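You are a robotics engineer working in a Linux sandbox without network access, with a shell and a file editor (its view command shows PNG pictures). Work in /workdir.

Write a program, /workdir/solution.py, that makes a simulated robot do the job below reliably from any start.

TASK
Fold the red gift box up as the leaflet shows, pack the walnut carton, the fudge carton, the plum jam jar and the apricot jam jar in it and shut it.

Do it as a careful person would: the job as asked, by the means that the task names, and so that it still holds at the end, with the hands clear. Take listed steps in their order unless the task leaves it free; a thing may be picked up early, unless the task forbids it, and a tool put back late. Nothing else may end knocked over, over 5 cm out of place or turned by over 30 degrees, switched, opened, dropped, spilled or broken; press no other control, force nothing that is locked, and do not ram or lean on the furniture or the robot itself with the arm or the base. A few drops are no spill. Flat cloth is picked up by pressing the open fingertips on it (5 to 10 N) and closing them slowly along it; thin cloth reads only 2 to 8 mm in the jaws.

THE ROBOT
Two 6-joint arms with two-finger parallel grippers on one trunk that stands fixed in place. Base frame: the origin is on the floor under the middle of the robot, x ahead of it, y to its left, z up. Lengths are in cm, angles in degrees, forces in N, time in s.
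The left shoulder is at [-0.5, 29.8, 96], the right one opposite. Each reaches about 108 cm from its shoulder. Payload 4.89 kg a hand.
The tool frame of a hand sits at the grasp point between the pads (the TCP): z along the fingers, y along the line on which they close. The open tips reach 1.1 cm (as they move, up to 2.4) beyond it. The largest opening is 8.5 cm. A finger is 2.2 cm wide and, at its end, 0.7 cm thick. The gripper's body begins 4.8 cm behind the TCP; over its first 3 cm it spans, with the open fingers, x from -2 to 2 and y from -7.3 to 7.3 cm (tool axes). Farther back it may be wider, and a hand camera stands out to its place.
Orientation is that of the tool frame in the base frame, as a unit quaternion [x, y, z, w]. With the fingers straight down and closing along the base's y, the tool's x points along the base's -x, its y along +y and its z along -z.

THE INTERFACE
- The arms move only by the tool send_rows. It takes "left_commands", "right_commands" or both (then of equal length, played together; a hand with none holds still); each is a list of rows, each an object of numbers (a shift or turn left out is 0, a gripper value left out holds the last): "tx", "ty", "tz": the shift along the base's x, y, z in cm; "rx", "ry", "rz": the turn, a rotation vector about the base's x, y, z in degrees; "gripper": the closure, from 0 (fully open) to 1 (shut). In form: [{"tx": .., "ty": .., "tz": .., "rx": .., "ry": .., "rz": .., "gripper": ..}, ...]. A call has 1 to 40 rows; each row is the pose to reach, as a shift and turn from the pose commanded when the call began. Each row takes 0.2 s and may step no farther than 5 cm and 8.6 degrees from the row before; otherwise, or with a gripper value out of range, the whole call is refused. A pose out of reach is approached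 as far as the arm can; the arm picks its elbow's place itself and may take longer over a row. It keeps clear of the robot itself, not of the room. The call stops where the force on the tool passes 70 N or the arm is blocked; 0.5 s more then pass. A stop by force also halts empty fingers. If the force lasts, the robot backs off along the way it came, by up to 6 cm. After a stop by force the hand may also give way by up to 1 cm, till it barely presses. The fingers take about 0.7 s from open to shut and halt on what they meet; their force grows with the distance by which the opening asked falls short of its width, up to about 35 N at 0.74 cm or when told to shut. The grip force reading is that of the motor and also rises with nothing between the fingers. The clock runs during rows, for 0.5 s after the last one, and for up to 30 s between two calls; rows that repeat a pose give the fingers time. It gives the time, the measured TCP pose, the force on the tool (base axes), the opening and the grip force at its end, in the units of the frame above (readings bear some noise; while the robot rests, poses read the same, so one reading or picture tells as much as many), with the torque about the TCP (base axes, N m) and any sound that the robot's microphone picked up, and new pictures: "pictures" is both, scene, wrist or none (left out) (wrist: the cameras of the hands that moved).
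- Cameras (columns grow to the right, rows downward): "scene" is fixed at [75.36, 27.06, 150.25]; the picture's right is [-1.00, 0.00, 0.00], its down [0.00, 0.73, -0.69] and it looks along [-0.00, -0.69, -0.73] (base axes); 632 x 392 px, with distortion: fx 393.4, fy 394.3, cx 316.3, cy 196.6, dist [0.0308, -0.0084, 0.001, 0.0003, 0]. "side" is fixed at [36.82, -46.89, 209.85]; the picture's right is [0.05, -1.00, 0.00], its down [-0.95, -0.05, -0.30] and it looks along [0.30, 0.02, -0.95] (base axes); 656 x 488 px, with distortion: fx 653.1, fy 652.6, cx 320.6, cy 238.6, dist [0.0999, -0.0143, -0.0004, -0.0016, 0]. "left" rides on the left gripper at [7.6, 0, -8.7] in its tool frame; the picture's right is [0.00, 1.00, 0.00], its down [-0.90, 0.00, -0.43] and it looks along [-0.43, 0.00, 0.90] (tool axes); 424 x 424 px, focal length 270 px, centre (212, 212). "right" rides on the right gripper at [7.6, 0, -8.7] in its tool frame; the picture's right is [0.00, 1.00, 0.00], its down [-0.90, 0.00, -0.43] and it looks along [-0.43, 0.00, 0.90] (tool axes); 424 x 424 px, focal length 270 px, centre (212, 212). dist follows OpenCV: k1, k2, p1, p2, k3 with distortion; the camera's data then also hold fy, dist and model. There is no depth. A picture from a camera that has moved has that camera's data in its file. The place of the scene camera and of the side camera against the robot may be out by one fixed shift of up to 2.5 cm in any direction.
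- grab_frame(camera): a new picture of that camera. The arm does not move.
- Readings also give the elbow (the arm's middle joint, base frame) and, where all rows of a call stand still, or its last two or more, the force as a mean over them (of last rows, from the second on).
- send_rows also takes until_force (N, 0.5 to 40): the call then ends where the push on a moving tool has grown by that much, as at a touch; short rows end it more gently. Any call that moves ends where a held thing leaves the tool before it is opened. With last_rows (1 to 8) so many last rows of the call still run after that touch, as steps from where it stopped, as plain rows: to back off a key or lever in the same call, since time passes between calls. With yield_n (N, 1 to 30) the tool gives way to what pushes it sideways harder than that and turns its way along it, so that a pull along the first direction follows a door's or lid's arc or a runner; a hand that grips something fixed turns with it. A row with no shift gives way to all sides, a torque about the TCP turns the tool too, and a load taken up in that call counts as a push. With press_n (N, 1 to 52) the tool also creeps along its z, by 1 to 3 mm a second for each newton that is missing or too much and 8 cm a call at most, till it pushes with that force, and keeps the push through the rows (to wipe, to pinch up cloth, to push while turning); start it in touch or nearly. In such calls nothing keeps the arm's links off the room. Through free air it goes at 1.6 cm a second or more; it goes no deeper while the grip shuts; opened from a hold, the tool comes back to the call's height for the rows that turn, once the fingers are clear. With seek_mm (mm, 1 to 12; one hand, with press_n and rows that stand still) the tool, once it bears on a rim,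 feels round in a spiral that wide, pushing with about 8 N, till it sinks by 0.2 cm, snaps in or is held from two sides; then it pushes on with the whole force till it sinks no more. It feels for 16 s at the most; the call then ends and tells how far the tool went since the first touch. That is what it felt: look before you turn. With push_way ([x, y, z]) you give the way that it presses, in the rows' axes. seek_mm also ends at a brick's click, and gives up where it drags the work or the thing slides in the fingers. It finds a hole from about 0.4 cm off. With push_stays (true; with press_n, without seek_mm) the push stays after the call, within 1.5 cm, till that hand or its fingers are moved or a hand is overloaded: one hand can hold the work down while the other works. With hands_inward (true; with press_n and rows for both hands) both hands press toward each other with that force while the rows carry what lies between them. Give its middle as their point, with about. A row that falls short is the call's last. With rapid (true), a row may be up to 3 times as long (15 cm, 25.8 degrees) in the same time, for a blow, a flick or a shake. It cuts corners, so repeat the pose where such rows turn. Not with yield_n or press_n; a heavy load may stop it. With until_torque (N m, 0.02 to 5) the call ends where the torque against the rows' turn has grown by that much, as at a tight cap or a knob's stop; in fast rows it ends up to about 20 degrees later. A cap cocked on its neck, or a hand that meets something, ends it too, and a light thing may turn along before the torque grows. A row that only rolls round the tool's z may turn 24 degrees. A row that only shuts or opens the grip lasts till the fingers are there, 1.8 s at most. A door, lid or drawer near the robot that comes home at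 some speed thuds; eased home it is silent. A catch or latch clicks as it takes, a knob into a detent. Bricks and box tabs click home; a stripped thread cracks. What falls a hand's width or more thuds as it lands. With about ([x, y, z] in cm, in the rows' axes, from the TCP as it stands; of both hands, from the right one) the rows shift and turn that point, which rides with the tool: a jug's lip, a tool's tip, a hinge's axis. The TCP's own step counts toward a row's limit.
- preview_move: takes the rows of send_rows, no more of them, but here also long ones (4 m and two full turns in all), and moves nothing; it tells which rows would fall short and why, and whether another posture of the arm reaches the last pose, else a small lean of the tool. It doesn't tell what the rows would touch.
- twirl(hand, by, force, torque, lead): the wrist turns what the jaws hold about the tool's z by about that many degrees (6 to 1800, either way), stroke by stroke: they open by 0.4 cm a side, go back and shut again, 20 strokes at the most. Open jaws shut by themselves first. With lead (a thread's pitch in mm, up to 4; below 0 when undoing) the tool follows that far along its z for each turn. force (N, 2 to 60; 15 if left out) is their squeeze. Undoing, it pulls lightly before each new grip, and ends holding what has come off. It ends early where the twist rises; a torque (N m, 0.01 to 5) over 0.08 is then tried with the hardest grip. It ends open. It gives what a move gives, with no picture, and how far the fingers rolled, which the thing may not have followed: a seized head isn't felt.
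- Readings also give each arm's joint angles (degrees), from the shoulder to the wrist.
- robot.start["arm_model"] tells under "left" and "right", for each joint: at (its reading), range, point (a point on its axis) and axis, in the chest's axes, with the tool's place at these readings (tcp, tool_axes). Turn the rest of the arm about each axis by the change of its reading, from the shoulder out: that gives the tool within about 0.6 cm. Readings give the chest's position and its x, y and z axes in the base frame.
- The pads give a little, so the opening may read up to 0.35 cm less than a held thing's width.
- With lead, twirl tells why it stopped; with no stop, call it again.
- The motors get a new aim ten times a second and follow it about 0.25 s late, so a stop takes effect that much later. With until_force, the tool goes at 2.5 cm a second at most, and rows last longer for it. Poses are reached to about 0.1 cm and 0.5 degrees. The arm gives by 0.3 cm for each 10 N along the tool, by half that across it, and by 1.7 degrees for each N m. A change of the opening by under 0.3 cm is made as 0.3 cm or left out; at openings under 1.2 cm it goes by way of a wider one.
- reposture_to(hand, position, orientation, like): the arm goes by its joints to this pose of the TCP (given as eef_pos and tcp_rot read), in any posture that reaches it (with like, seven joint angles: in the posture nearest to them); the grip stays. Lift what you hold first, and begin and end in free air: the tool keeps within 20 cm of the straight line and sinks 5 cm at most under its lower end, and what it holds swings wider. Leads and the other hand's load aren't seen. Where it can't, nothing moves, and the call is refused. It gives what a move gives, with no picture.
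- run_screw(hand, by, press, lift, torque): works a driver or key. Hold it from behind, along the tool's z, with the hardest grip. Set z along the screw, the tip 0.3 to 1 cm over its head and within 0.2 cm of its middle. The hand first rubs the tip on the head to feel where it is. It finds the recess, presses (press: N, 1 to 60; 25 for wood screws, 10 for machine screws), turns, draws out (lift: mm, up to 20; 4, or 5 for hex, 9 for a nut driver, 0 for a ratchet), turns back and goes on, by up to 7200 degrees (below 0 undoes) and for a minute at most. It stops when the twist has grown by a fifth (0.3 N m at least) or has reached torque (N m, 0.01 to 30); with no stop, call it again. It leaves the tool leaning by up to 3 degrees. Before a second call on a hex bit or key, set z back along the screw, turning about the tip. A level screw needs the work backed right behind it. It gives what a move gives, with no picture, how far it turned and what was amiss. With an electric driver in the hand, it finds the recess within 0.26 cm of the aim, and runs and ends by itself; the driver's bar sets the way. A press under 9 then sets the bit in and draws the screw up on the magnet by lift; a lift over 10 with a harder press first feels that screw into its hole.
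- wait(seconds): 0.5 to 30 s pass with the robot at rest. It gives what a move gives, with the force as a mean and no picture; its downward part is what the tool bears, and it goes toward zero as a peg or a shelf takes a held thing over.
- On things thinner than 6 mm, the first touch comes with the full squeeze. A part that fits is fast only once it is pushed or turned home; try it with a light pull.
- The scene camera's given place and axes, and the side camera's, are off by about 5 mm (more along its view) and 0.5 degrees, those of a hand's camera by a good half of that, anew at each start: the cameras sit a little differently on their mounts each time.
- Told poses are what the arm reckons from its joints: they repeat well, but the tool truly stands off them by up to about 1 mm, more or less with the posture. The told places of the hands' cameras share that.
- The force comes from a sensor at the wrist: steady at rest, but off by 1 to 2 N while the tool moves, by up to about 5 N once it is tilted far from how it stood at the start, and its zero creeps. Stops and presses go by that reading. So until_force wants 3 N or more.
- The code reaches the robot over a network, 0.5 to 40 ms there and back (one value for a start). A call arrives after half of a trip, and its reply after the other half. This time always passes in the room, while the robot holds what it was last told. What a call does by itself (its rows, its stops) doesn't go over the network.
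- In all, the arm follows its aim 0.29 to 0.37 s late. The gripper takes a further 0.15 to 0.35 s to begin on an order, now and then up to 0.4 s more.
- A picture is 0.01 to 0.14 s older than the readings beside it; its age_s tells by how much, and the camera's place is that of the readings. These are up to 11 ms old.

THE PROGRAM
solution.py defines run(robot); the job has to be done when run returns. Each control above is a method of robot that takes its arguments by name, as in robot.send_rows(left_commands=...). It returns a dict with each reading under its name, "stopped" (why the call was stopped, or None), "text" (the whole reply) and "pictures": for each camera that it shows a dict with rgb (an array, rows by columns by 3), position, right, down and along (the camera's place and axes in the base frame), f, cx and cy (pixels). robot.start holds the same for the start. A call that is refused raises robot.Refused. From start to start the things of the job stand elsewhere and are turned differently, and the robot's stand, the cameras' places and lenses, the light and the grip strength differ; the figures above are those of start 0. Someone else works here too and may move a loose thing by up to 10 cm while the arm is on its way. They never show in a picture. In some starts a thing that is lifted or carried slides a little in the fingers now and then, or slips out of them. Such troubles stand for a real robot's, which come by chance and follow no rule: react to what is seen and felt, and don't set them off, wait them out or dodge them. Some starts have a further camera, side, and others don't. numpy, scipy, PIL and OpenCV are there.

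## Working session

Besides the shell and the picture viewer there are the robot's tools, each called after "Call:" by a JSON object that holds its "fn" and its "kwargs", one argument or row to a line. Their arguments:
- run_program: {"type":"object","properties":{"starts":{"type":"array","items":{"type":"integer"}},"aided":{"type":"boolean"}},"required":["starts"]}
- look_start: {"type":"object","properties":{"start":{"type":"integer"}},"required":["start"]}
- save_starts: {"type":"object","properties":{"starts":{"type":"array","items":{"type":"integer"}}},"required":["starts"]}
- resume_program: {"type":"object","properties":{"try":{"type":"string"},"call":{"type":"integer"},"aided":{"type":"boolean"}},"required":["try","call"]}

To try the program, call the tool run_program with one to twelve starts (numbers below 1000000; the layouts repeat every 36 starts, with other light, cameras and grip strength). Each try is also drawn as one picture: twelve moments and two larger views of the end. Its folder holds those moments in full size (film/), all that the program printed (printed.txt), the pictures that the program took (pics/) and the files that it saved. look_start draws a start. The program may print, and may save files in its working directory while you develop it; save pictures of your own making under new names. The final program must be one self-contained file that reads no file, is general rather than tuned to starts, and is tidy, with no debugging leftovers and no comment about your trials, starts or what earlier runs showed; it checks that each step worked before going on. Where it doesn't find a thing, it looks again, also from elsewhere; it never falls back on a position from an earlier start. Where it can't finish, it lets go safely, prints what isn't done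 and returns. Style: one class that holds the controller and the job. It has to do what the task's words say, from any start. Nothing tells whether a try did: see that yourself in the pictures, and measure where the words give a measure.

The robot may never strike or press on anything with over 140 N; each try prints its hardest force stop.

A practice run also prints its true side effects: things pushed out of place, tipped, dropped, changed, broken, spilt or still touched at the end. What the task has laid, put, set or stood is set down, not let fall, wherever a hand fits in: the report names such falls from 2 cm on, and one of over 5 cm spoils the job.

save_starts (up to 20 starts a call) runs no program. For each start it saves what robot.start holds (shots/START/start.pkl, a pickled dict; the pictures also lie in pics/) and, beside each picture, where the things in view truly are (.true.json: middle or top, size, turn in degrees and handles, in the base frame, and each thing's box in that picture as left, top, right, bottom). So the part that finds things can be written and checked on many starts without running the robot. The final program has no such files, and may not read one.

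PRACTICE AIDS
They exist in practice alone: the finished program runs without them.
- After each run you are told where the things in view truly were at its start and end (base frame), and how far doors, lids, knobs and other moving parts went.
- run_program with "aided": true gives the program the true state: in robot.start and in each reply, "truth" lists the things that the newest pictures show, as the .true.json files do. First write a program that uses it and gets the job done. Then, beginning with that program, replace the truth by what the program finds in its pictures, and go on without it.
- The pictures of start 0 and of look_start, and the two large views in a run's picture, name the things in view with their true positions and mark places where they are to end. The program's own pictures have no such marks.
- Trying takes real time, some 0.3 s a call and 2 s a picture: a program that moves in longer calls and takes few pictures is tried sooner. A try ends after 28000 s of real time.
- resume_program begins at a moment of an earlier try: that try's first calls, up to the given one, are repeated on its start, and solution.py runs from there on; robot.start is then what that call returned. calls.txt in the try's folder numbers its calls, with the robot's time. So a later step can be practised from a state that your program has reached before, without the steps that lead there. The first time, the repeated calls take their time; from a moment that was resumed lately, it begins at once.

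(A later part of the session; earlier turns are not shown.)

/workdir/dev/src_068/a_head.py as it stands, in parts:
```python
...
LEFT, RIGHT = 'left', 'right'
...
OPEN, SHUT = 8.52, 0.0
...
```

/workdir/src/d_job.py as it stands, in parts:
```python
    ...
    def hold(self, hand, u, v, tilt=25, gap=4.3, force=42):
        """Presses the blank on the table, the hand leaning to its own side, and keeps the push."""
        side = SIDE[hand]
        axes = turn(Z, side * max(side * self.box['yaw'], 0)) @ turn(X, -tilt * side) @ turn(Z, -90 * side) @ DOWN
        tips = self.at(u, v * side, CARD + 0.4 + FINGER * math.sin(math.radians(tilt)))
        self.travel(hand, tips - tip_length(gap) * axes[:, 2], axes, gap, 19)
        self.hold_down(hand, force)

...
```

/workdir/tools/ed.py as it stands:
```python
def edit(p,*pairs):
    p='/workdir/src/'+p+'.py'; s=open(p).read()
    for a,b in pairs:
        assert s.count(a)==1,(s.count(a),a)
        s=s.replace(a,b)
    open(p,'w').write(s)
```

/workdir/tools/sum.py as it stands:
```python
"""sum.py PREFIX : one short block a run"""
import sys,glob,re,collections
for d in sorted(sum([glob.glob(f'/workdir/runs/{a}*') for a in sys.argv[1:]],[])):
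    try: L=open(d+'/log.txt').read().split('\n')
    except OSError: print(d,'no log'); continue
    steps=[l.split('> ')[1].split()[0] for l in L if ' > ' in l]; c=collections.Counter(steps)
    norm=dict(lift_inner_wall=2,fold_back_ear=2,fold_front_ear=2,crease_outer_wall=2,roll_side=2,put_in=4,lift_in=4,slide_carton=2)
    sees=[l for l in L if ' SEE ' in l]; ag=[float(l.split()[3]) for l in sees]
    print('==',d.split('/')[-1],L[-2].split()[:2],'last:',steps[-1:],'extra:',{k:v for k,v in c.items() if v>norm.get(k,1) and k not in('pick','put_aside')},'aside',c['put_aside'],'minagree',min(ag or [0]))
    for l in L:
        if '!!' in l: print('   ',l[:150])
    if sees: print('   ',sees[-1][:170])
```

Call:
{"fn": "run_program", "kwargs": {
  "starts": [202,207,212,213,214,215,216,217]
}}

```text
start 202: the program ran to its end; ended at 1007 s after 541 calls; force stops 0; side effects: none; picture: runs/068_start202/film.png
truly, at the start (base frame, cm): red gift box middle [79.2, -33.7, 74.1], turned -93.0 degrees; walnut carton middle [98.5, -11.5, 75.1], turned -66.0 degrees; red gift box inside top [79.6, -33.7, 74.3], turned -93.0 degrees; fudge carton middle [90.4, -53.7, 75.1], turned -68.0 degrees; plum jam jar middle [70.7, 1.0, 76.0], turned -127.0 degrees; apricot jam jar middle [68.3, -59.4, 76.0], turned -78.0 degrees; jar lid middle [72.5, 12.0, 75.3], turned 0.0 degrees; airlock cap middle [83.5, 8.5, 74.8], turned 0.0 degrees; airlock float middle [83.5, 15.5, 75.7], turned 0.0 degrees; sauerkraut jar middle [77.5, 27.0, 80.2], turned -90.0 degrees; red gift box left inner wall middle [80.2, -13.4, 74.1], turned to 0.0 degrees (shut 90.0, open 0.0); red gift box right front ear middle [69.2, -45.5, 74.1], turned to -0.0 degrees (shut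 90.0, open 0.0); red gift box left front ear middle [70.5, -21.0, 74.1], turned to -0.0 degrees (shut 90.0, open 0.0); red gift box left wall top middle [80.0, -17.0, 74.1], turned to 0.0 degrees (shut 90.0, open 0.0); red gift box left outer wall middle [79.9, -20.6, 74.1], turned to 0.0 degrees (shut 90.0, open 0.0); red gift box right inner wall middle [78.1, -54.1, 74.1], turned to 0.0 degrees (shut 90.0, open 0.0)
truly, at the end (base frame, cm): red gift box middle [73.1, -22.1, 74.1], turned -90.0 degrees; walnut carton middle [73.3, -17.0, 75.4], turned -91.0 degrees; red gift box inside top [73.5, -22.1, 74.3], turned -90.0 degrees; fudge carton middle [73.7, -27.3, 75.4], turned -86.0 degrees; plum jam jar middle [76.5, -22.2, 76.3], turned -158.0 degrees; apricot jam jar middle [70.6, -22.2, 76.3], turned -78.0 degrees; sauerkraut jar middle [77.5, 27.0, 80.2], turned -90.0 degrees; jar lid middle [72.5, 12.0, 75.3], turned 0.0 degrees; red gift box right wall top middle [73.1, -31.6, 80.7], turned to 91.1 degrees (shut 90.0, open 0.0); red gift box right front ear middle [69.7, -31.6, 77.4], turned to 89.5 degrees (shut 90.0, open 0.0); red gift box right outer wall middle [73.1, -31.9, 77.5], turned to 89.6 degrees (shut 90.0, open 0.0); red gift box right lid wing middle [73.2, -30.8, 78.1], turned to 89.1 degrees (shut 90.0, open 0.0); red gift box right inner wall middle [73.1, -31.2, 77.5], turned to 88.3 degrees (shut 90.0, open 0.0); red gift box right back ear middle [76.4, -31.6, 77.3], turned to 89.6 degrees (shut 90.0, open 0.0); airlock float middle [83.5, 15.5, 75.7], turned 0.0 degrees; red gift box lid middle [73.2, -22.1, 80.5], turned to 91.1 degrees (shut 90.0, open 0.0)
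truly, parts that move: red gift box left inner wall turns from 90 (shut) to 0 (open) degrees: 0 at the start, 0 to 109.2 on the way, 85.8 at the end; red gift box right front ear turns from 90 (shut) to 0 (open) degrees: -0 at the start, -0 to 106.6 on the way, 89.5 at the end; red gift box left front ear turns from 90 (shut) to 0 (open) degrees: -0 at the start, -0 to 111.8 on the way, 89.5 at the end; red gift box left wall top turns from 90 (shut) to 0 (open) degrees: 0 at the start, -0.1 to 99.4 on the way, 94.6 at the end; red gift box left outer wall turns from 90 (shut) to 0 (open) degrees: 0 at the start, -0.1 to 103.4 on the way, 89.6 at the end; red gift box right inner wall turns from 90 (shut) to 0 (open) degrees: 0 at the start, 0 to 106.5 on the way, 88.3 at the end; red gift box right wall top turns from 90 (shut) to 0 (open) degrees: 0 at the start, -0.1 to 99 on the way, 91.1 at the end; red gift box left back ear turns from 90 (shut) to 0 (open) degrees: 0 at the start, 0 to 109.4 on the way, 89.6 at the end
The gift box is folded, packed and shut.

start 207: the program ran to its end; ended at 1026 s after 572 calls; force stops 0; side effects: none; picture: runs/068_start207/film.png
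truly, at the start (base frame, cm): red gift box middle [73.6, -31.2, 74.1], turned -70.0 degrees; walnut carton middle [91.4, -7.9, 75.1], turned -100.0 degrees; red gift box inside top [74.0, -31.1, 74.3], turned -70.0 degrees; fudge carton middle [88.5, -59.0, 75.1], turned -111.0 degrees; plum jam jar middle [76.5, -1.2, 76.0], turned -120.0 degrees; apricot jam jar middle [76.9, -65.4, 76.0], turned -119.0 degrees; red gift box left inner wall middle [66.7, -12.0, 74.1], turned to 0.0 degrees (shut 90.0, open 0.0); red gift box left wall top middle [67.9, -15.4, 74.1], turned to 0.0 degrees (shut 90.0, open 0.0); jar lid middle [72.5, 12.0, 75.3], turned 0.0 degrees; red gift box left front ear middle [60.7, -22.8, 74.1], turned to -0.0 degrees (shut 90.0, open 0.0); red gift box left outer wall middle [69.2, -18.8, 74.1], turned to 0.0 degrees (shut 90.0, open 0.0); red gift box front wall middle [64.8, -34.4, 74.1], turned to 0.0 degrees (shut 90.0, open 0.0); red gift box right front ear middle [69.1, -45.9, 74.1], turned to -0.0 degrees (shut 90.0, open 0.0); red gift box left back ear middle [78.2, -16.5, 74.1], turned to 0.0 degrees (shut 90.0, open 0.0); airlock cap middle [83.5, 8.5, 74.8], turned 0.0 degrees; airlock float middle [83.5, 15.5, 75.7], turned 0.0 degrees
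truly, at the end (base frame, cm): red gift box middle [73.3, -22.0, 74.1], turned -90.0 degrees; walnut carton middle [73.2, -16.8, 75.4], turned -88.0 degrees; red gift box inside top [73.7, -22.0, 74.3], turned -90.0 degrees; fudge carton middle [73.6, -27.3, 75.4], turned -90.0 degrees; plum jam jar middle [76.5, -22.0, 76.3], turned -148.0 degrees; apricot jam jar middle [71.1, -22.0, 76.3], turned -119.0 degrees; sauerkraut jar middle [77.5, 27.0, 80.2], turned -90.0 degrees; jar lid middle [72.5, 12.0, 75.3], turned 0.0 degrees; red gift box right wall top middle [73.4, -31.5, 80.7], turned to 90.8 degrees (shut 90.0, open 0.0); red gift box right front ear middle [69.9, -31.5, 77.3], turned to 89.5 degrees (shut 90.0, open 0.0); red gift box right outer wall middle [73.4, -31.9, 77.5], turned to 89.6 degrees (shut 90.0, open 0.0); red gift box right lid wing middle [73.4, -30.7, 78.1], turned to 89.1 degrees (shut 90.0, open 0.0); red gift box right inner wall middle [73.4, -31.1, 77.5], turned to 88.5 degrees (shut 90.0, open 0.0); red gift box right back ear middle [76.7, -31.5, 77.3], turned to 89.6 degrees (shut 90.0, open 0.0); airlock float middle [83.5, 15.5, 75.7], turned 0.0 degrees; red gift box lid middle [73.4, -22.0, 80.5], turned to 91.3 degrees (shut 90.0, open 0.0)
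truly, parts that move: red gift box left inner wall turns from 90 (shut) to 0 (open) degrees: 0 at the start, 0 to 109.3 on the way, 87.8 at the end; red gift box left wall top turns from 90 (shut) to 0 (open) degrees: 0 at the start, -0.1 to 98.7 on the way, 92.6 at the end; red gift box left front ear turns from 90 (shut) to 0 (open) degrees: -0 at the start, -0 to 111.9 on the way, 89.5 at the end; red gift box left outer wall turns from 90 (shut) to 0 (open) degrees: 0 at the start, -0.1 to 103.5 on the way, 89.6 at the end; red gift box front wall turns from 90 (shut) to 0 (open) degrees: 0 at the start, 0 to 105 on the way, 89.4 at the end; red gift box right front ear turns from 90 (shut) to 0 (open) degrees: -0 at the start, -0 to 111.6 on the way, 89.5 at the end; red gift box left back ear turns from 90 (shut) to 0 (open) degrees: 0 at the start, 0 to 108.2 on the way, 89.6 at the end; red gift box right wall top turns from 90 (shut) to 0 (open) degrees: 0 at the start, 0 to 94.4 on the way, 90.8 at the end
#439 !! lift_in plum jam jar the load slipped out of the fingers
The gift box is folded, packed and shut.

start 212: the program ran to its end; ended at 980 s after 556 calls; force stops 0; side effects: none; picture: runs/068_start212/film.png
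truly, at the start (base frame, cm): red gift box middle [77.8, -34.7, 74.1], turned -98.0 degrees; walnut carton middle [87.1, -6.3, 75.1], turned -88.0 degrees; red gift box inside top [78.2, -34.7, 74.3], turned -98.0 degrees; fudge carton middle [91.0, -54.7, 75.1], turned -119.0 degrees; plum jam jar middle [71.5, 1.4, 76.0], turned -68.0 degrees; apricot jam jar middle [66.5, -56.8, 76.0], turned -117.0 degrees; red gift box right front ear middle [66.8, -45.4, 74.1], turned to -0.0 degrees (shut 90.0, open 0.0); red gift box front wall middle [68.5, -33.3, 74.1], turned to 0.0 degrees (shut 90.0, open 0.0); red gift box right outer wall middle [75.8, -47.7, 74.1], turned to 0.0 degrees (shut 90.0, open 0.0); red gift box right wall top middle [75.3, -51.3, 74.1], turned to 0.0 degrees (shut 90.0, open 0.0); red gift box right inner wall middle [74.8, -54.8, 74.1], turned to 0.0 degrees (shut 90.0, open 0.0); jar lid middle [72.5, 12.0, 75.3], turned 0.0 degrees; red gift box left front ear middle [70.4, -21.2, 74.1], turned to -0.0 degrees (shut 90.0, open 0.0); red gift box left inner wall middle [80.8, -14.5, 74.1], turned to 0.0 degrees (shut 90.0, open 0.0); red gift box left wall top middle [80.3, -18.1, 74.1], turned to 0.0 degrees (shut 90.0, open 0.0); airlock cap middle [83.5, 8.5, 74.8], turned 0.0 degrees
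truly, at the end (base frame, cm): red gift box middle [73.5, -22.0, 74.1], turned -89.0 degrees; walnut carton middle [73.8, -16.7, 75.4], turned -94.0 degrees; red gift box inside top [73.9, -22.0, 74.3], turned -89.0 degrees; fudge carton middle [74.1, -27.3, 75.4], turned -88.0 degrees; plum jam jar middle [76.9, -22.0, 76.3], turned -99.0 degrees; apricot jam jar middle [71.3, -22.1, 76.3], turned -116.0 degrees; sauerkraut jar middle [77.5, 27.0, 80.2], turned -90.0 degrees; jar lid middle [72.5, 12.0, 75.3], turned 0.0 degrees; red gift box right wall top middle [73.6, -31.5, 80.7], turned to 90.6 degrees (shut 90.0, open 0.0); red gift box right front ear middle [70.1, -31.6, 77.4], turned to 89.5 degrees (shut 90.0, open 0.0); red gift box right outer wall middle [73.6, -31.9, 77.5], turned to 89.6 degrees (shut 90.0, open 0.0); red gift box right lid wing middle [73.6, -30.7, 78.1], turned to 89.1 degrees (shut 90.0, open 0.0); red gift box right inner wall middle [73.6, -31.1, 77.5], turned to 88.8 degrees (shut 90.0, open 0.0); red gift box right back ear middle [76.9, -31.5, 77.3], turned to 89.6 degrees (shut 90.0, open 0.0); airlock float middle [83.5, 15.5, 75.7], turned 0.0 degrees; red gift box front wall middle [67.3, -22.1, 77.4], turned to 89.3 degrees (shut 90.0, open 0.0)
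truly, parts that move: red gift box right front ear turns from 90 (shut) to 0 (open) degrees: -0 at the start, -0 to 103.8 on the way, 89.5 at the end; red gift box front wall turns from 90 (shut) to 0 (open) degrees: 0 at the start, 0 to 104.2 on the way, 89.3 at the end; red gift box right outer wall turns from 90 (shut) to 0 (open) degrees: 0 at the start, -0.1 to 98.2 on the way, 89.6 at the end; red gift box right wall top turns from 90 (shut) to 0 (open) degrees: 0 at the start, -0.1 to 93.8 on the way, 90.6 at the end; red gift box right inner wall turns from 90 (shut) to 0 (open) degrees: 0 at the start, 0 to 118 on the way, 88.8 at the end; red gift box left front ear turns from 90 (shut) to 0 (open) degrees: -0 at the start, -0 to 105 on the way, 89.5 at the end; red gift box left inner wall turns from 90 (shut) to 0 (open) degrees: 0 at the start, 0 to 108.5 on the way, 88.3 at the end; red gift box left wall top turns from 90 (shut) to 0 (open) degrees: 0 at the start, 0 to 99.3 on the way, 92.1 at the end
The gift box is folded, packed and shut.

start 213: the program ran to its end; ended at 1061 s after 589 calls; force stops 1, the hardest at 70 N; side effects: none; picture: runs/068_start213/film.png
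truly, at the start (base frame, cm): red gift box middle [74.1, -33.9, 74.1], turned -83.0 degrees; walnut carton middle [98.5, -9.4, 75.1], turned -105.0 degrees; red gift box inside top [74.5, -33.8, 74.3], turned -83.0 degrees; fudge carton middle [89.9, -57.5, 75.1], turned -68.0 degrees; plum jam jar middle [82.8, 2.1, 76.0], turned -104.0 degrees; apricot jam jar middle [71.2, -61.0, 76.0], turned -96.0 degrees; red gift box right front ear middle [66.3, -47.2, 74.1], turned to -0.0 degrees (shut 90.0, open 0.0); jar lid middle [72.5, 12.0, 75.3], turned 0.0 degrees; red gift box front wall middle [64.7, -35.0, 74.1], turned to 0.0 degrees (shut 90.0, open 0.0); red gift box right outer wall middle [75.7, -46.9, 74.1], turned to 0.0 degrees (shut 90.0, open 0.0); red gift box right wall top middle [76.1, -50.5, 74.1], turned to 0.0 degrees (shut 90.0, open 0.0); red gift box right inner wall middle [76.6, -54.1, 74.1], turned to 0.0 degrees (shut 90.0, open 0.0); red gift box left inner wall middle [71.6, -13.7, 74.1], turned to 0.0 degrees (shut 90.0, open 0.0); red gift box left wall top middle [72.0, -17.2, 74.1], turned to 0.0 degrees (shut 90.0, open 0.0); red gift box left front ear middle [63.3, -22.9, 74.1], turned to -0.0 degrees (shut 90.0, open 0.0); airlock cap middle [83.5, 8.5, 74.8], turned 0.0 degrees
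truly, at the end (base frame, cm): red gift box middle [73.3, -22.0, 74.1], turned -90.0 degrees; walnut carton middle [73.3, -16.8, 75.4], turned -89.0 degrees; red gift box inside top [73.7, -22.0, 74.3], turned -90.0 degrees; fudge carton middle [73.7, -27.3, 75.4], turned -90.0 degrees; plum jam jar middle [76.5, -22.0, 76.3], turned -133.0 degrees; apricot jam jar middle [71.0, -22.1, 76.3], turned -97.0 degrees; jar lid middle [72.5, 12.0, 75.3], turned 0.0 degrees; red gift box right wall top middle [73.3, -31.5, 80.7], turned to 91.4 degrees (shut 90.0, open 0.0); red gift box right front ear middle [69.8, -31.5, 77.4], turned to 89.5 degrees (shut 90.0, open 0.0); red gift box right outer wall middle [73.3, -31.9, 77.5], turned to 89.6 degrees (shut 90.0, open 0.0); red gift box right lid wing middle [73.3, -30.8, 78.1], turned to 89.1 degrees (shut 90.0, open 0.0); red gift box right inner wall middle [73.3, -31.2, 77.5], turned to 88.0 degrees (shut 90.0, open 0.0); red gift box right back ear middle [76.6, -31.5, 77.3], turned to 89.6 degrees (shut 90.0, open 0.0); airlock float middle [83.5, 15.5, 75.7], turned 0.0 degrees; red gift box lid middle [73.3, -22.0, 80.5], turned to 91.1 degrees (shut 90.0, open 0.0); red gift box front wall middle [67.1, -22.0, 77.4], turned to 89.2 degrees (shut 90.0, open 0.0)
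truly, parts that move: red gift box right front ear turns from 90 (shut) to 0 (open) degrees: -0 at the start, -0 to 106.2 on the way, 89.5 at the end; red gift box front wall turns from 90 (shut) to 0 (open) degrees: 0 at the start, 0 to 104.4 on the way, 89.2 at the end; red gift box right outer wall turns from 90 (shut) to 0 (open) degrees: 0 at the start, -0.1 to 99.7 on the way, 89.6 at the end; red gift box right wall top turns from 90 (shut) to 0 (open) degrees: 0 at the start, -0.1 to 99.4 on the way, 91.4 at the end; red gift box right inner wall turns from 90 (shut) to 0 (open) degrees: 0 at the start, 0 to 109.8 on the way, 88 at the end; red gift box left inner wall turns from 90 (shut) to 0 (open) degrees: 0 at the start, -0.1 to 109.3 on the way, 85.9 at the end; red gift box left wall top turns from 90 (shut) to 0 (open) degrees: 0 at the start, -0.1 to 99.3 on the way, 94.4 at the end; red gift box left front ear turns from 90 (shut) to 0 (open) degrees: -0 at the start, -0 to 111.8 on the way, 89.5 at the end
#88 !! lift_front_wall the arm met something
The gift box is folded, packed and shut.

start 214: the program ran to its end; ended at 959 s after 529 calls; force stops 0; side effects: none; picture: runs/068_start214/film.png
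truly, at the start (base frame, cm): red gift box middle [74.3, -34.9, 74.1], turned -86.0 degrees; walnut carton middle [91.6, -14.2, 75.1], turned -76.0 degrees; red gift box inside top [74.7, -34.9, 74.3], turned -86.0 degrees; fudge carton middle [89.5, -54.9, 75.1], turned -83.0 degrees; plum jam jar middle [68.1, -1.1, 76.0], turned -83.0 degrees; apricot jam jar middle [81.6, -61.8, 76.0], turned -70.0 degrees; red gift box right front ear middle [65.9, -47.8, 74.1], turned to -0.0 degrees (shut 90.0, open 0.0); jar lid middle [72.5, 12.0, 75.3], turned 0.0 degrees; red gift box front wall middle [64.9, -35.6, 74.1], turned to 0.0 degrees (shut 90.0, open 0.0); red gift box left inner wall middle [72.8, -14.6, 74.1], turned to 0.0 degrees (shut 90.0, open 0.0); red gift box right inner wall middle [75.8, -55.3, 74.1], turned to 0.0 degrees (shut 90.0, open 0.0); red gift box right wall top middle [75.5, -51.7, 74.1], turned to 0.0 degrees (shut 90.0, open 0.0); red gift box left front ear middle [64.1, -23.4, 74.1], turned to -0.0 degrees (shut 90.0, open 0.0); red gift box right outer wall middle [75.3, -48.1, 74.1], turned to 0.0 degrees (shut 90.0, open 0.0); red gift box left wall top middle [73.1, -18.2, 74.1], turned to 0.0 degrees (shut 90.0, open 0.0); red gift box left outer wall middle [73.3, -21.8, 74.1], turned to 0.0 degrees (shut 90.0, open 0.0)
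truly, at the end (base frame, cm): red gift box middle [73.2, -22.0, 74.1], turned -91.0 degrees; walnut carton middle [73.1, -16.8, 75.4], turned -90.0 degrees; red gift box inside top [73.6, -22.0, 74.3], turned -91.0 degrees; fudge carton middle [73.4, -27.3, 75.4], turned -91.0 degrees; plum jam jar middle [76.6, -22.1, 76.3], turned -116.0 degrees; apricot jam jar middle [70.8, -22.0, 76.3], turned -70.0 degrees; sauerkraut jar middle [77.5, 27.0, 80.2], turned -90.0 degrees; jar lid middle [72.5, 12.0, 75.3], turned 0.0 degrees; red gift box right wall top middle [73.1, -31.5, 80.7], turned to 91.5 degrees (shut 90.0, open 0.0); red gift box right front ear middle [69.7, -31.5, 77.4], turned to 89.5 degrees (shut 90.0, open 0.0); red gift box right outer wall middle [73.1, -31.9, 77.5], turned to 89.6 degrees (shut 90.0, open 0.0); red gift box right lid wing middle [73.2, -30.7, 78.1], turned to 89.1 degrees (shut 90.0, open 0.0); red gift box right inner wall middle [73.1, -31.1, 77.5], turned to 87.9 degrees (shut 90.0, open 0.0); red gift box right back ear middle [76.5, -31.6, 77.3], turned to 89.6 degrees (shut 90.0, open 0.0); red gift box lid middle [73.3, -22.0, 80.5], turned to 91.1 degrees (shut 90.0, open 0.0); red gift box front wall middle [67.0, -21.9, 77.4], turned to 89.2 degrees (shut 90.0, open 0.0)
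truly, parts that move: red gift box right front ear turns from 90 (shut) to 0 (open) degrees: -0 at the start, -0 to 111.1 on the way, 89.5 at the end; red gift box front wall turns from 90 (shut) to 0 (open) degrees: 0 at the start, 0 to 105.5 on the way, 89.2 at the end; red gift box left inner wall turns from 90 (shut) to 0 (open) degrees: 0 at the start, 0 to 108.5 on the way, 85.6 at the end; red gift box right inner wall turns from 90 (shut) to 0 (open) degrees: 0 at the start, 0 to 109.6 on the way, 87.9 at the end; red gift box right wall top turns from 90 (shut) to 0 (open) degrees: 0 at the start, -0.1 to 99.4 on the way, 91.5 at the end; red gift box left front ear turns from 90 (shut) to 0 (open) degrees: -0 at the start, -0 to 110 on the way, 89.5 at the end; red gift box right outer wall turns from 90 (shut) to 0 (open) degrees: 0 at the start, -0.1 to 102.7 on the way, 89.6 at the end; red gift box left wall top turns from 90 (shut) to 0 (open) degrees: 0 at the start, -0.1 to 99.3 on the way, 94.8 at the end
The gift box is folded, packed and shut.

start 215: the program ran to its end; ended at 1000 s after 533 calls; force stops 0; side effects: none; picture: runs/068_start215/film.png
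truly, at the start (base frame, cm): red gift box middle [76.5, -30.5, 74.1], turned -91.0 degrees; walnut carton middle [93.0, -10.4, 75.1], turned -122.0 degrees; red gift box inside top [76.9, -30.5, 74.3], turned -91.0 degrees; fudge carton middle [91.7, -56.7, 75.1], turned -79.0 degrees; plum jam jar middle [65.7, -12.0, 76.0], turned -70.0 degrees; apricot jam jar middle [67.1, -55.3, 76.0], turned -75.0 degrees; jar lid middle [72.5, 12.0, 75.3], turned 0.0 degrees; airlock cap middle [83.5, 8.5, 74.8], turned 0.0 degrees; airlock float middle [83.5, 15.5, 75.7], turned 0.0 degrees; sauerkraut jar middle [77.5, 27.0, 80.2], turned -90.0 degrees; red gift box left inner wall middle [76.8, -10.1, 74.1], turned to 0.0 degrees (shut 90.0, open 0.0); red gift box right front ear middle [66.9, -42.6, 74.1], turned to -0.0 degrees (shut 90.0, open 0.0); red gift box left wall top middle [76.8, -13.7, 74.1], turned to 0.0 degrees (shut 90.0, open 0.0); red gift box left front ear middle [67.4, -18.1, 74.1], turned to -0.0 degrees (shut 90.0, open 0.0); red gift box left outer wall middle [76.7, -17.3, 74.1], turned to 0.0 degrees (shut 90.0, open 0.0); red gift box right inner wall middle [76.1, -50.8, 74.1], turned to 0.0 degrees (shut 90.0, open 0.0)
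truly, at the end (base frame, cm): red gift box middle [73.3, -22.1, 74.1], turned -90.0 degrees; walnut carton middle [73.1, -17.0, 75.4], turned -89.0 degrees; red gift box inside top [73.7, -22.1, 74.3], turned -90.0 degrees; fudge carton middle [74.1, -27.3, 75.4], turned -86.0 degrees; plum jam jar middle [76.7, -22.1, 76.3], turned -95.0 degrees; apricot jam jar middle [71.0, -22.2, 76.3], turned -75.0 degrees; jar lid middle [72.5, 12.0, 75.3], turned 0.0 degrees; red gift box right wall top middle [73.3, -31.7, 80.7], turned to 91.5 degrees (shut 90.0, open 0.0); red gift box right front ear middle [69.9, -31.7, 77.4], turned to 89.5 degrees (shut 90.0, open 0.0); red gift box right outer wall middle [73.3, -32.0, 77.5], turned to 89.6 degrees (shut 90.0, open 0.0); red gift box right lid wing middle [73.4, -30.9, 78.1], turned to 89.1 degrees (shut 90.0, open 0.0); red gift box right inner wall middle [73.3, -31.3, 77.5], turned to 87.8 degrees (shut 90.0, open 0.0); red gift box right back ear middle [76.6, -31.6, 77.3], turned to 89.6 degrees (shut 90.0, open 0.0); airlock float middle [83.5, 15.5, 75.7], turned 0.0 degrees; red gift box lid middle [73.3, -22.1, 80.5], turned to 91.2 degrees (shut 90.0, open 0.0); red gift box front wall middle [67.1, -22.2, 77.4], turned to 89.3 degrees (shut 90.0, open 0.0)
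truly, parts that move: red gift box left inner wall turns from 90 (shut) to 0 (open) degrees: 0 at the start, 0 to 110.5 on the way, 89.2 at the end; red gift box right front ear turns from 90 (shut) to 0 (open) degrees: -0 at the start, -0 to 105.5 on the way, 89.5 at the end; red gift box left wall top turns from 90 (shut) to 0 (open) degrees: 0 at the start, -0.1 to 99.4 on the way, 91.2 at the end; red gift box left front ear turns from 90 (shut) to 0 (open) degrees: -0 at the start, -0 to 110.8 on the way, 89.5 at the end; red gift box left outer wall turns from 90 (shut) to 0 (open) degrees: 0 at the start, -0.1 to 102.8 on the way, 89.6 at the end; red gift box right inner wall turns from 90 (shut) to 0 (open) degrees: 0 at the start, 0 to 103 on the way, 87.8 at the end; red gift box left back ear turns from 90 (shut) to 0 (open) degrees: 0 at the start, 0 to 109.5 on the way, 89.6 at the end; red gift box right wall top turns from 90 (shut) to 0 (open) degrees: 0 at the start, -0.1 to 99.4 on the way, 91.5 at the end
The gift box is folded, packed and shut.

start 216: the program ran to its end; ended at 982 s after 526 calls; force stops 0; side effects: none; picture: runs/068_start216/film.png
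truly, at the start (base frame, cm): red gift box middle [74.7, -34.1, 74.1], turned -83.0 degrees; walnut carton middle [88.1, -9.5, 75.1], turned -63.0 degrees; red gift box inside top [75.1, -34.0, 74.3], turned -83.0 degrees; fudge carton middle [88.9, -53.5, 75.1], turned -94.0 degrees; plum jam jar middle [70.1, -4.7, 76.0], turned -65.0 degrees; apricot jam jar middle [82.2, -64.0, 76.0], turned -72.0 degrees; jar lid middle [72.5, 12.0, 75.3], turned 0.0 degrees; red gift box left inner wall middle [72.0, -13.9, 74.1], turned to 0.0 degrees (shut 90.0, open 0.0); airlock cap middle [83.5, 8.5, 74.8], turned 0.0 degrees; red gift box right front ear middle [67.0, -47.4, 74.1], turned to -0.0 degrees (shut 90.0, open 0.0); red gift box left wall top middle [72.5, -17.4, 74.1], turned to 0.0 degrees (shut 90.0, open 0.0); airlock float middle [83.5, 15.5, 75.7], turned 0.0 degrees; red gift box front wall middle [65.3, -35.3, 74.1], turned to 0.0 degrees (shut 90.0, open 0.0); sauerkraut jar middle [77.5, 27.0, 80.2], turned -90.0 degrees; red gift box left outer wall middle [73.0, -21.0, 74.1], turned to 0.0 degrees (shut 90.0, open 0.0); red gift box left front ear middle [63.8, -23.1, 74.1], turned to -0.0 degrees (shut 90.0, open 0.0)
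truly, at the end (base frame, cm): red gift box middle [73.3, -22.0, 74.1], turned -90.0 degrees; walnut carton middle [73.4, -16.9, 75.4], turned -89.0 degrees; red gift box inside top [73.7, -22.0, 74.3], turned -90.0 degrees; fudge carton middle [73.9, -27.2, 75.4], turned -88.0 degrees; plum jam jar middle [76.8, -22.0, 76.3], turned -93.0 degrees; apricot jam jar middle [71.0, -22.0, 76.3], turned -72.0 degrees; sauerkraut jar middle [77.5, 27.0, 80.2], turned -90.0 degrees; jar lid middle [72.5, 12.0, 75.3], turned 0.0 degrees; red gift box right wall top middle [73.3, -31.5, 80.7], turned to 91.3 degrees (shut 90.0, open 0.0); red gift box right front ear middle [69.9, -31.5, 77.4], turned to 89.5 degrees (shut 90.0, open 0.0); red gift box right outer wall middle [73.3, -31.9, 77.5], turned to 89.6 degrees (shut 90.0, open 0.0); red gift box right lid wing middle [73.4, -30.8, 78.1], turned to 89.1 degrees (shut 90.0, open 0.0); red gift box right inner wall middle [73.3, -31.2, 77.5], turned to 88.1 degrees (shut 90.0, open 0.0); red gift box right back ear middle [76.6, -31.5, 77.3], turned to 89.6 degrees (shut 90.0, open 0.0); red gift box lid middle [73.4, -22.0, 80.5], turned to 91.1 degrees (shut 90.0, open 0.0); red gift box front wall middle [67.1, -22.0, 77.4], turned to 89.2 degrees (shut 90.0, open 0.0)
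truly, parts that move: red gift box left inner wall turns from 90 (shut) to 0 (open) degrees: 0 at the start, 0 to 101.2 on the way, 86.7 at the end; red gift box right front ear turns from 90 (shut) to 0 (open) degrees: -0 at the start, -0 to 109.2 on the way, 89.5 at the end; red gift box left wall top turns from 90 (shut) to 0 (open) degrees: 0 at the start, -0.3 to 99.4 on the way, 93.6 at the end; red gift box front wall turns from 90 (shut) to 0 (open) degrees: 0 at the start, 0 to 104.3 on the way, 89.2 at the end; red gift box left outer wall turns from 90 (shut) to 0 (open) degrees: 0 at the start, -0.1 to 106.3 on the way, 89.6 at the end; red gift box left front ear turns from 90 (shut) to 0 (open) degrees: -0 at the start, -0 to 116.8 on the way, 89.5 at the end; red gift box right wall top turns from 90 (shut) to 0 (open) degrees: 0 at the start, -0.1 to 99.2 on the way, 91.3 at the end; red gift box right inner wall turns from 90 (shut) to 0 (open) degrees: 0 at the start, 0 to 108.5 on the way, 88.1 at the end
The gift box is folded, packed and shut.

start 217: the program ran to its end; ended at 957 s after 538 calls; force stops 0; side effects: none; picture: runs/068_start217/film.png
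truly, at the start (base frame, cm): red gift box middle [78.1, -35.3, 74.1], turned -93.0 degrees; walnut carton middle [90.9, -12.5, 75.1], turned -84.0 degrees; red gift box inside top [78.5, -35.3, 74.3], turned -93.0 degrees; fudge carton middle [92.4, -55.1, 75.1], turned -116.0 degrees; plum jam jar middle [78.6, -1.0, 76.0], turned -121.0 degrees; apricot jam jar middle [71.3, -61.2, 76.0], turned -62.0 degrees; jar lid middle [72.5, 12.0, 75.3], turned 0.0 degrees; red gift box right front ear middle [68.1, -46.9, 74.1], turned to -0.0 degrees (shut 90.0, open 0.0); airlock cap middle [83.5, 8.5, 74.8], turned 0.0 degrees; red gift box left front ear middle [69.5, -22.5, 74.1], turned to -0.0 degrees (shut 90.0, open 0.0); red gift box left inner wall middle [79.3, -14.9, 74.1], turned to 0.0 degrees (shut 90.0, open 0.0); airlock float middle [83.5, 15.5, 75.7], turned 0.0 degrees; sauerkraut jar middle [77.5, 27.0, 80.2], turned -90.0 degrees; red gift box front wall middle [68.7, -34.7, 74.1], turned to 0.0 degrees (shut 90.0, open 0.0); red gift box left wall top middle [79.1, -18.5, 74.1], turned to 0.0 degrees (shut 90.0, open 0.0); red gift box left outer wall middle [78.9, -22.1, 74.1], turned to 0.0 degrees (shut 90.0, open 0.0)
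truly, at the end (base frame, cm): red gift box middle [73.2, -22.0, 74.1], turned -89.0 degrees; walnut carton middle [72.8, -16.7, 75.4], turned -90.0 degrees; red gift box inside top [73.6, -22.0, 74.3], turned -89.0 degrees; fudge carton middle [73.8, -27.3, 75.4], turned -85.0 degrees; plum jam jar middle [76.3, -22.0, 76.3], turned -146.0 degrees; apricot jam jar middle [70.8, -22.0, 76.3], turned -61.0 degrees; jar lid middle [72.5, 12.0, 75.3], turned 0.0 degrees; red gift box right wall top middle [73.3, -31.5, 80.8], turned to 89.8 degrees (shut 90.0, open 0.0); red gift box right front ear middle [69.9, -31.5, 77.4], turned to 89.5 degrees (shut 90.0, open 0.0); red gift box right outer wall middle [73.3, -31.8, 77.5], turned to 89.6 degrees (shut 90.0, open 0.0); red gift box right lid wing middle [73.3, -30.7, 78.1], turned to 89.1 degrees (shut 90.0, open 0.0); red gift box right inner wall middle [73.3, -31.1, 77.5], turned to 89.6 degrees (shut 90.0, open 0.0); red gift box right back ear middle [76.6, -31.4, 77.3], turned to 89.6 degrees (shut 90.0, open 0.0); airlock float middle [83.5, 15.5, 75.7], turned 0.0 degrees; red gift box front wall middle [67.0, -22.0, 77.4], turned to 89.2 degrees (shut 90.0, open 0.0); red gift box lid middle [73.2, -22.0, 80.5], turned to 91.2 degrees (shut 90.0, open 0.0)
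truly, parts that move: red gift box right front ear turns from 90 (shut) to 0 (open) degrees: -0 at the start, -0 to 110.2 on the way, 89.5 at the end; red gift box left front ear turns from 90 (shut) to 0 (open) degrees: -0 at the start, -0 to 107.3 on the way, 89.5 at the end; red gift box left inner wall turns from 90 (shut) to 0 (open) degrees: 0 at the start, 0 to 106.6 on the way, 85.6 at the end; red gift box front wall turns from 90 (shut) to 0 (open) degrees: 0 at the start, 0 to 105.7 on the way, 89.2 at the end; red gift box left wall top turns from 90 (shut) to 0 (open) degrees: 0 at the start, 0 to 99.4 on the way, 94.7 at the end; red gift box left outer wall turns from 90 (shut) to 0 (open) degrees: 0 at the start, -0.1 to 100.7 on the way, 89.6 at the end; red gift box right inner wall turns from 90 (shut) to 0 (open) degrees: 0 at the start, 0 to 110.8 on the way, 89.6 at the end; red gift box right wall top turns from 90 (shut) to 0 (open) degrees: 0 at the start, -0.3 to 99.4 on the way, 89.8 at the end
The gift box is folded, packed and shut.
```

```bash
cd /workdir; python3 tools/sum.py 068 | grep -v SEE | cut -c1-200; grep -B12 -A1 "passed its limit" runs/068_start213/log.txt | cut -c1-170; grep -A14 "passed its limit" runs/068_start213/log.txt | grep SEE; grep -B30 "passed its limit" runs/068_start213/log.txt | grep SEE;  grep -A22 "passed its limit" runs/068_start213/log.txt | grep SEE
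```

```text
== 068_start202 ['#541', '1007s'] last: ['shut_lid'] extra: {'slide_blank': 2, 'lock_side': 2} aside 3 minagree 0.77
== 068_start207 ['#572', '1026s'] last: ['shut_lid'] extra: {'lock_side': 2, 'put_in': 5, 'lift_in': 5} aside 3 minagree 0.71
    #439 793s !! lift_in the load slipped out of the fingers
== 068_start212 ['#556', '980s'] last: ['shut_lid'] extra: {'slide_blank': 2, 'lock_side': 2} aside 3 minagree 0.76
== 068_start213 ['#589', '1061s'] last: ['shut_lid'] extra: {'slide_blank': 2, 'lift_front_wall': 3, 'lock_side': 2} aside 3 minagree 0.71
    #88 145s !! lift_front_wall the arm met something
== 068_start214 ['#529', '959s'] last: ['shut_lid'] extra: {'slide_blank': 2, 'lock_side': 2} aside 2 minagree 0.75
== 068_start215 ['#533', '1000s'] last: ['shut_lid'] extra: {'lock_side': 2} aside 3 minagree 0.75
== 068_start216 ['#526', '982s'] last: ['shut_lid'] extra: {'slide_blank': 2, 'lock_side': 2} aside 2 minagree 0.72
== 068_start217 ['#538', '956s'] last: ['shut_lid'] extra: {'slide_blank': 2, 'lock_side': 2} aside 3 minagree 0.75
#76 124s > lift_front_wall
#77 128s   .  l[14] [ 76.59 -19.12  92.92] F[-1.2 -1.5 -0.3] g4.31 
#78 130s   .  l[7] [ 76.65 -19.12  77.15] F[-1.7 -2.4 -0.1] g4.31 
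#79 132s   . {'press_n': 42, 'push_stays': True} l[7] [ 76.74 -19.08  76.58] F[-7.6  1.4 41.4] g4.6 
#80 135s   .  r[7] [ 57.41 -20.8   88.05] F[0.5 0.5 0.1] g0.0 (lF[-7.  1. 41.]) 
#81 137s   .  r[5] [ 57.44 -20.85  76.46] F[ 1.3 -0.1  0.4] g0.0 (lF[-7.  1. 41.]) 
#82 138s   .  r[2] [ 57.68 -20.79  76.43] F[ 0.6 -0.4 -0.1] g0.0 (lF[-7.  1. 41.]) 
#83 139s   .  r[2] [ 57.92 -20.81  76.38] F[0.7 0.  0.2] g0.0 (lF[-7.  1. 42.]) 
#84 140s   .  r[2] [ 58.   -20.77  76.42] F[-2.8  0.7  0.4] g0.0 (lF[-7.  1. 42.]) 
#85 141s   .  r[2] [ 58.02 -20.77  76.42] F[-8.9 -1.2  2.9] g0.0 (lF[-6.  1. 41.]) 
#86 142s   .  r[2] [ 58.03 -20.77  76.42] F[-8.7 -1.   3. ] g0.0 (lF[-6.  1. 41.]) 
#87 143s   .  r[2] [ 58.04 -20.76  76.43] F[-11.6  -0.7   3.2] g0.0 (lF[-6.  1. 41.]) 
#88 145s   .  r[22] [ 58.62 -20.74  78.25] F[ 0.9 -0.1  0.1] g0.0 STOP stopped in row 6 (left hand): the force on the tool passed its limit at 70 N (the readings
#88 145s !! lift_front_wall the arm met something
#101 166s SEE 0.94 [ 72.22 -23.88   1.52]  fw=16 lfe=-6 rfe=-6
#67 111s SEE 0.95 [ 72.88 -28.55   4.3 ] 
#76 124s SEE 0.96 [ 71.8  -23.87   1.7 ] 
#101 166s SEE 0.94 [ 72.22 -23.88   1.52]  fw=16 lfe=-6 rfe=-6
```

```bash
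cd /workdir; PYTHONPATH=tools python3 - <<'E'
from ed import edit
edit('d_job',("self.hold(LEFT, 5, 3.5, tilt=30)","self.hold(LEFT, 3, 3.5, tilt=30, gap=SHUT)"))
E
python3 tools/build.py resume 063_start202 26 "
g.pick('plum jam jar',14)
g.carry('plum jam jar',(g.aims[RIGHT][0]+1.5*Z,),(g.aims[RIGHT][0]+vec(3,-16,1.5),))
def bad(g=g):
    g.move(RIGHT,(None,None,7),STILL); raise RuntimeError('test')
n=[0]
def act(g=g,n=n,bad=bad):
    n[0]+=1
    bad() if n[0]==1 else g.put_aside('plum jam jar')
g.ensure('x',act,lambda g=g: not g.in_the_way('plum jam jar'))
g.clear_work_place()
g.ensure('draw', g.slide_blank, lambda g=g: g.off_place() < 5.8, 6)
g.lift_front_wall()
"; grep -n " > put_aside" runs/063_start202/log.txt
```

```text
unused: set()
17:#14 20s > put_aside apricot jam jar
30:#26 40s > put_aside plum jam jar
```

Call:
{"fn": "resume_program", "kwargs": {
  "try": "063_start202",
  "call": 26,
  "aided": true
}}

```text
start 202: the program crashed; ended at 54 s after 9 calls; force stops 0; side effects: none; picture: runs/069_start202/film.png
truly, at the start (base frame, cm): red gift box middle [79.2, -33.7, 74.1], turned -93.0 degrees; walnut carton middle [98.5, -11.5, 75.1], turned -66.0 degrees; red gift box inside top [79.6, -33.7, 74.3], turned -93.0 degrees; fudge carton middle [90.4, -53.7, 75.1], turned -68.0 degrees; plum jam jar middle [70.7, 1.0, 76.0], turned -127.0 degrees; apricot jam jar middle [68.3, -59.4, 76.0], turned -78.0 degrees; jar lid middle [72.5, 12.0, 75.3], turned 0.0 degrees; airlock cap middle [83.5, 8.5, 74.8], turned 0.0 degrees; airlock float middle [83.5, 15.5, 75.7], turned 0.0 degrees; sauerkraut jar middle [77.5, 27.0, 80.2], turned -90.0 degrees; red gift box left inner wall middle [80.2, -13.4, 74.1], turned to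 0.0 degrees (shut 90.0, open 0.0); red gift box right front ear middle [69.2, -45.5, 74.1], turned to -0.0 degrees (shut 90.0, open 0.0); red gift box left front ear middle [70.5, -21.0, 74.1], turned to -0.0 degrees (shut 90.0, open 0.0); red gift box left wall top middle [80.0, -17.0, 74.1], turned to 0.0 degrees (shut 90.0, open 0.0); red gift box left outer wall middle [79.9, -20.6, 74.1], turned to 0.0 degrees (shut 90.0, open 0.0); red gift box right inner wall middle [78.1, -54.1, 74.1], turned to 0.0 degrees (shut 90.0, open 0.0)
truly, at the end (base frame, cm): red gift box middle [79.2, -33.7, 74.1], turned -93.0 degrees; walnut carton middle [98.5, -11.5, 75.1], turned -66.0 degrees; red gift box inside top [79.6, -33.7, 74.3], turned -93.0 degrees; fudge carton middle [90.4, -53.7, 75.1], turned -68.0 degrees; plum jam jar middle [72.7, -6.2, 76.0], turned -105.0 degrees; apricot jam jar middle [65.2, -78.0, 76.0], turned -79.0 degrees; red gift box left inner wall middle [80.2, -13.4, 74.1], turned to 0.0 degrees (shut 90.0, open 0.0); red gift box left wall top middle [80.0, -17.0, 74.1], turned to 0.0 degrees (shut 90.0, open 0.0); red gift box left front ear middle [70.5, -21.0, 74.1], turned to -0.0 degrees (shut 90.0, open 0.0); red gift box left outer wall middle [79.9, -20.6, 74.1], turned to 0.0 degrees (shut 90.0, open 0.0); jar lid middle [72.5, 12.0, 75.3], turned 0.0 degrees; airlock cap middle [83.5, 8.5, 74.8], turned 0.0 degrees; red gift box left back ear middle [89.1, -22.0, 74.1], turned to 0.0 degrees (shut 90.0, open 0.0); red gift box front wall middle [69.8, -33.2, 74.1], turned to 0.0 degrees (shut 90.0, open 0.0); airlock float middle [83.5, 15.5, 75.7], turned 0.0 degrees; red gift box left lid wing middle [98.5, -23.6, 74.1], turned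 to 0.0 degrees (shut 90.0, open 0.0)
truly, parts that move: red gift box left inner wall turns from 90 (shut) to 0 (open) degrees: 0 at the start, 0 to 0 on the way, 0 at the end; red gift box right front ear turns from 90 (shut) to 0 (open) degrees: -0 at the start, -0 to -0 on the way, -0 at the end; red gift box left front ear turns from 90 (shut) to 0 (open) degrees: -0 at the start, -0 to -0 on the way, -0 at the end; red gift box left wall top turns from 90 (shut) to 0 (open) degrees: 0 at the start, 0 to 0 on the way, 0 at the end; red gift box left outer wall turns from 90 (shut) to 0 (open) degrees: 0 at the start, 0 to 0 on the way, 0 at the end; red gift box right inner wall turns from 90 (shut) to 0 (open) degrees: 0 at the start, 0 to 0 on the way, 0 at the end; red gift box right wall top turns from 90 (shut) to 0 (open) degrees: 0 at the start, 0 to 0 on the way, 0 at the end; red gift box left back ear turns from 90 (shut) to 0 (open) degrees: 0 at the start, 0 to 0 on the way, 0 at the end
Traceback (most recent call last):
  File "solution.py", line 1298, in run
    r.n = RESUME['call']; vars(g).update(pickle.loads(RESUME['state'])); exec(RESUME['code'], {**globals(), 'g': g, 'r': r})
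                                                                         ~~~~^^^^^^^^^^^^^^^^^^^^^^^^^^^^^^^^^^^^^^^^^^^^^^^
  File "<string>", line 3, in <module>
  File "solution.py", line 681, in carry
    self.move(RIGHT, *way, STILL, step=2.5, twist=6.0)
    ~~~~~~~~~^^^^^^^^^^^^^^^^^^^^^^^^^^^^^^^^^^^^^^^^^
  File "solution.py", line 217, in move
    return self.play({hand: way}, **options)
           ~~~~~~~~~^^^^^^^^^^^^^^^^^^^^^^^^
  File "solution.py", line 204, in play
    raise RuntimeError('the load slipped out of the fingers')
RuntimeError: the load slipped out of the fingers
```

```bash
cd /workdir; d=$(ls -d runs/* | tail -1); grep -vE "^#[0-9]+ [0-9]+s   \. " $d/log.txt | cut -c1-150; sed -n '/> lift_front_wall/,$p' $d/log.txt | cut -c1-130
```

```text
#26 0s > pick plum jam jar 14
#31 47s SPOT plum jam jar [70.66  0.85  0.  ] ([70.7, 1.0, 76.0], -37.0, 0)
#35 54s LEFT-TOOL
```

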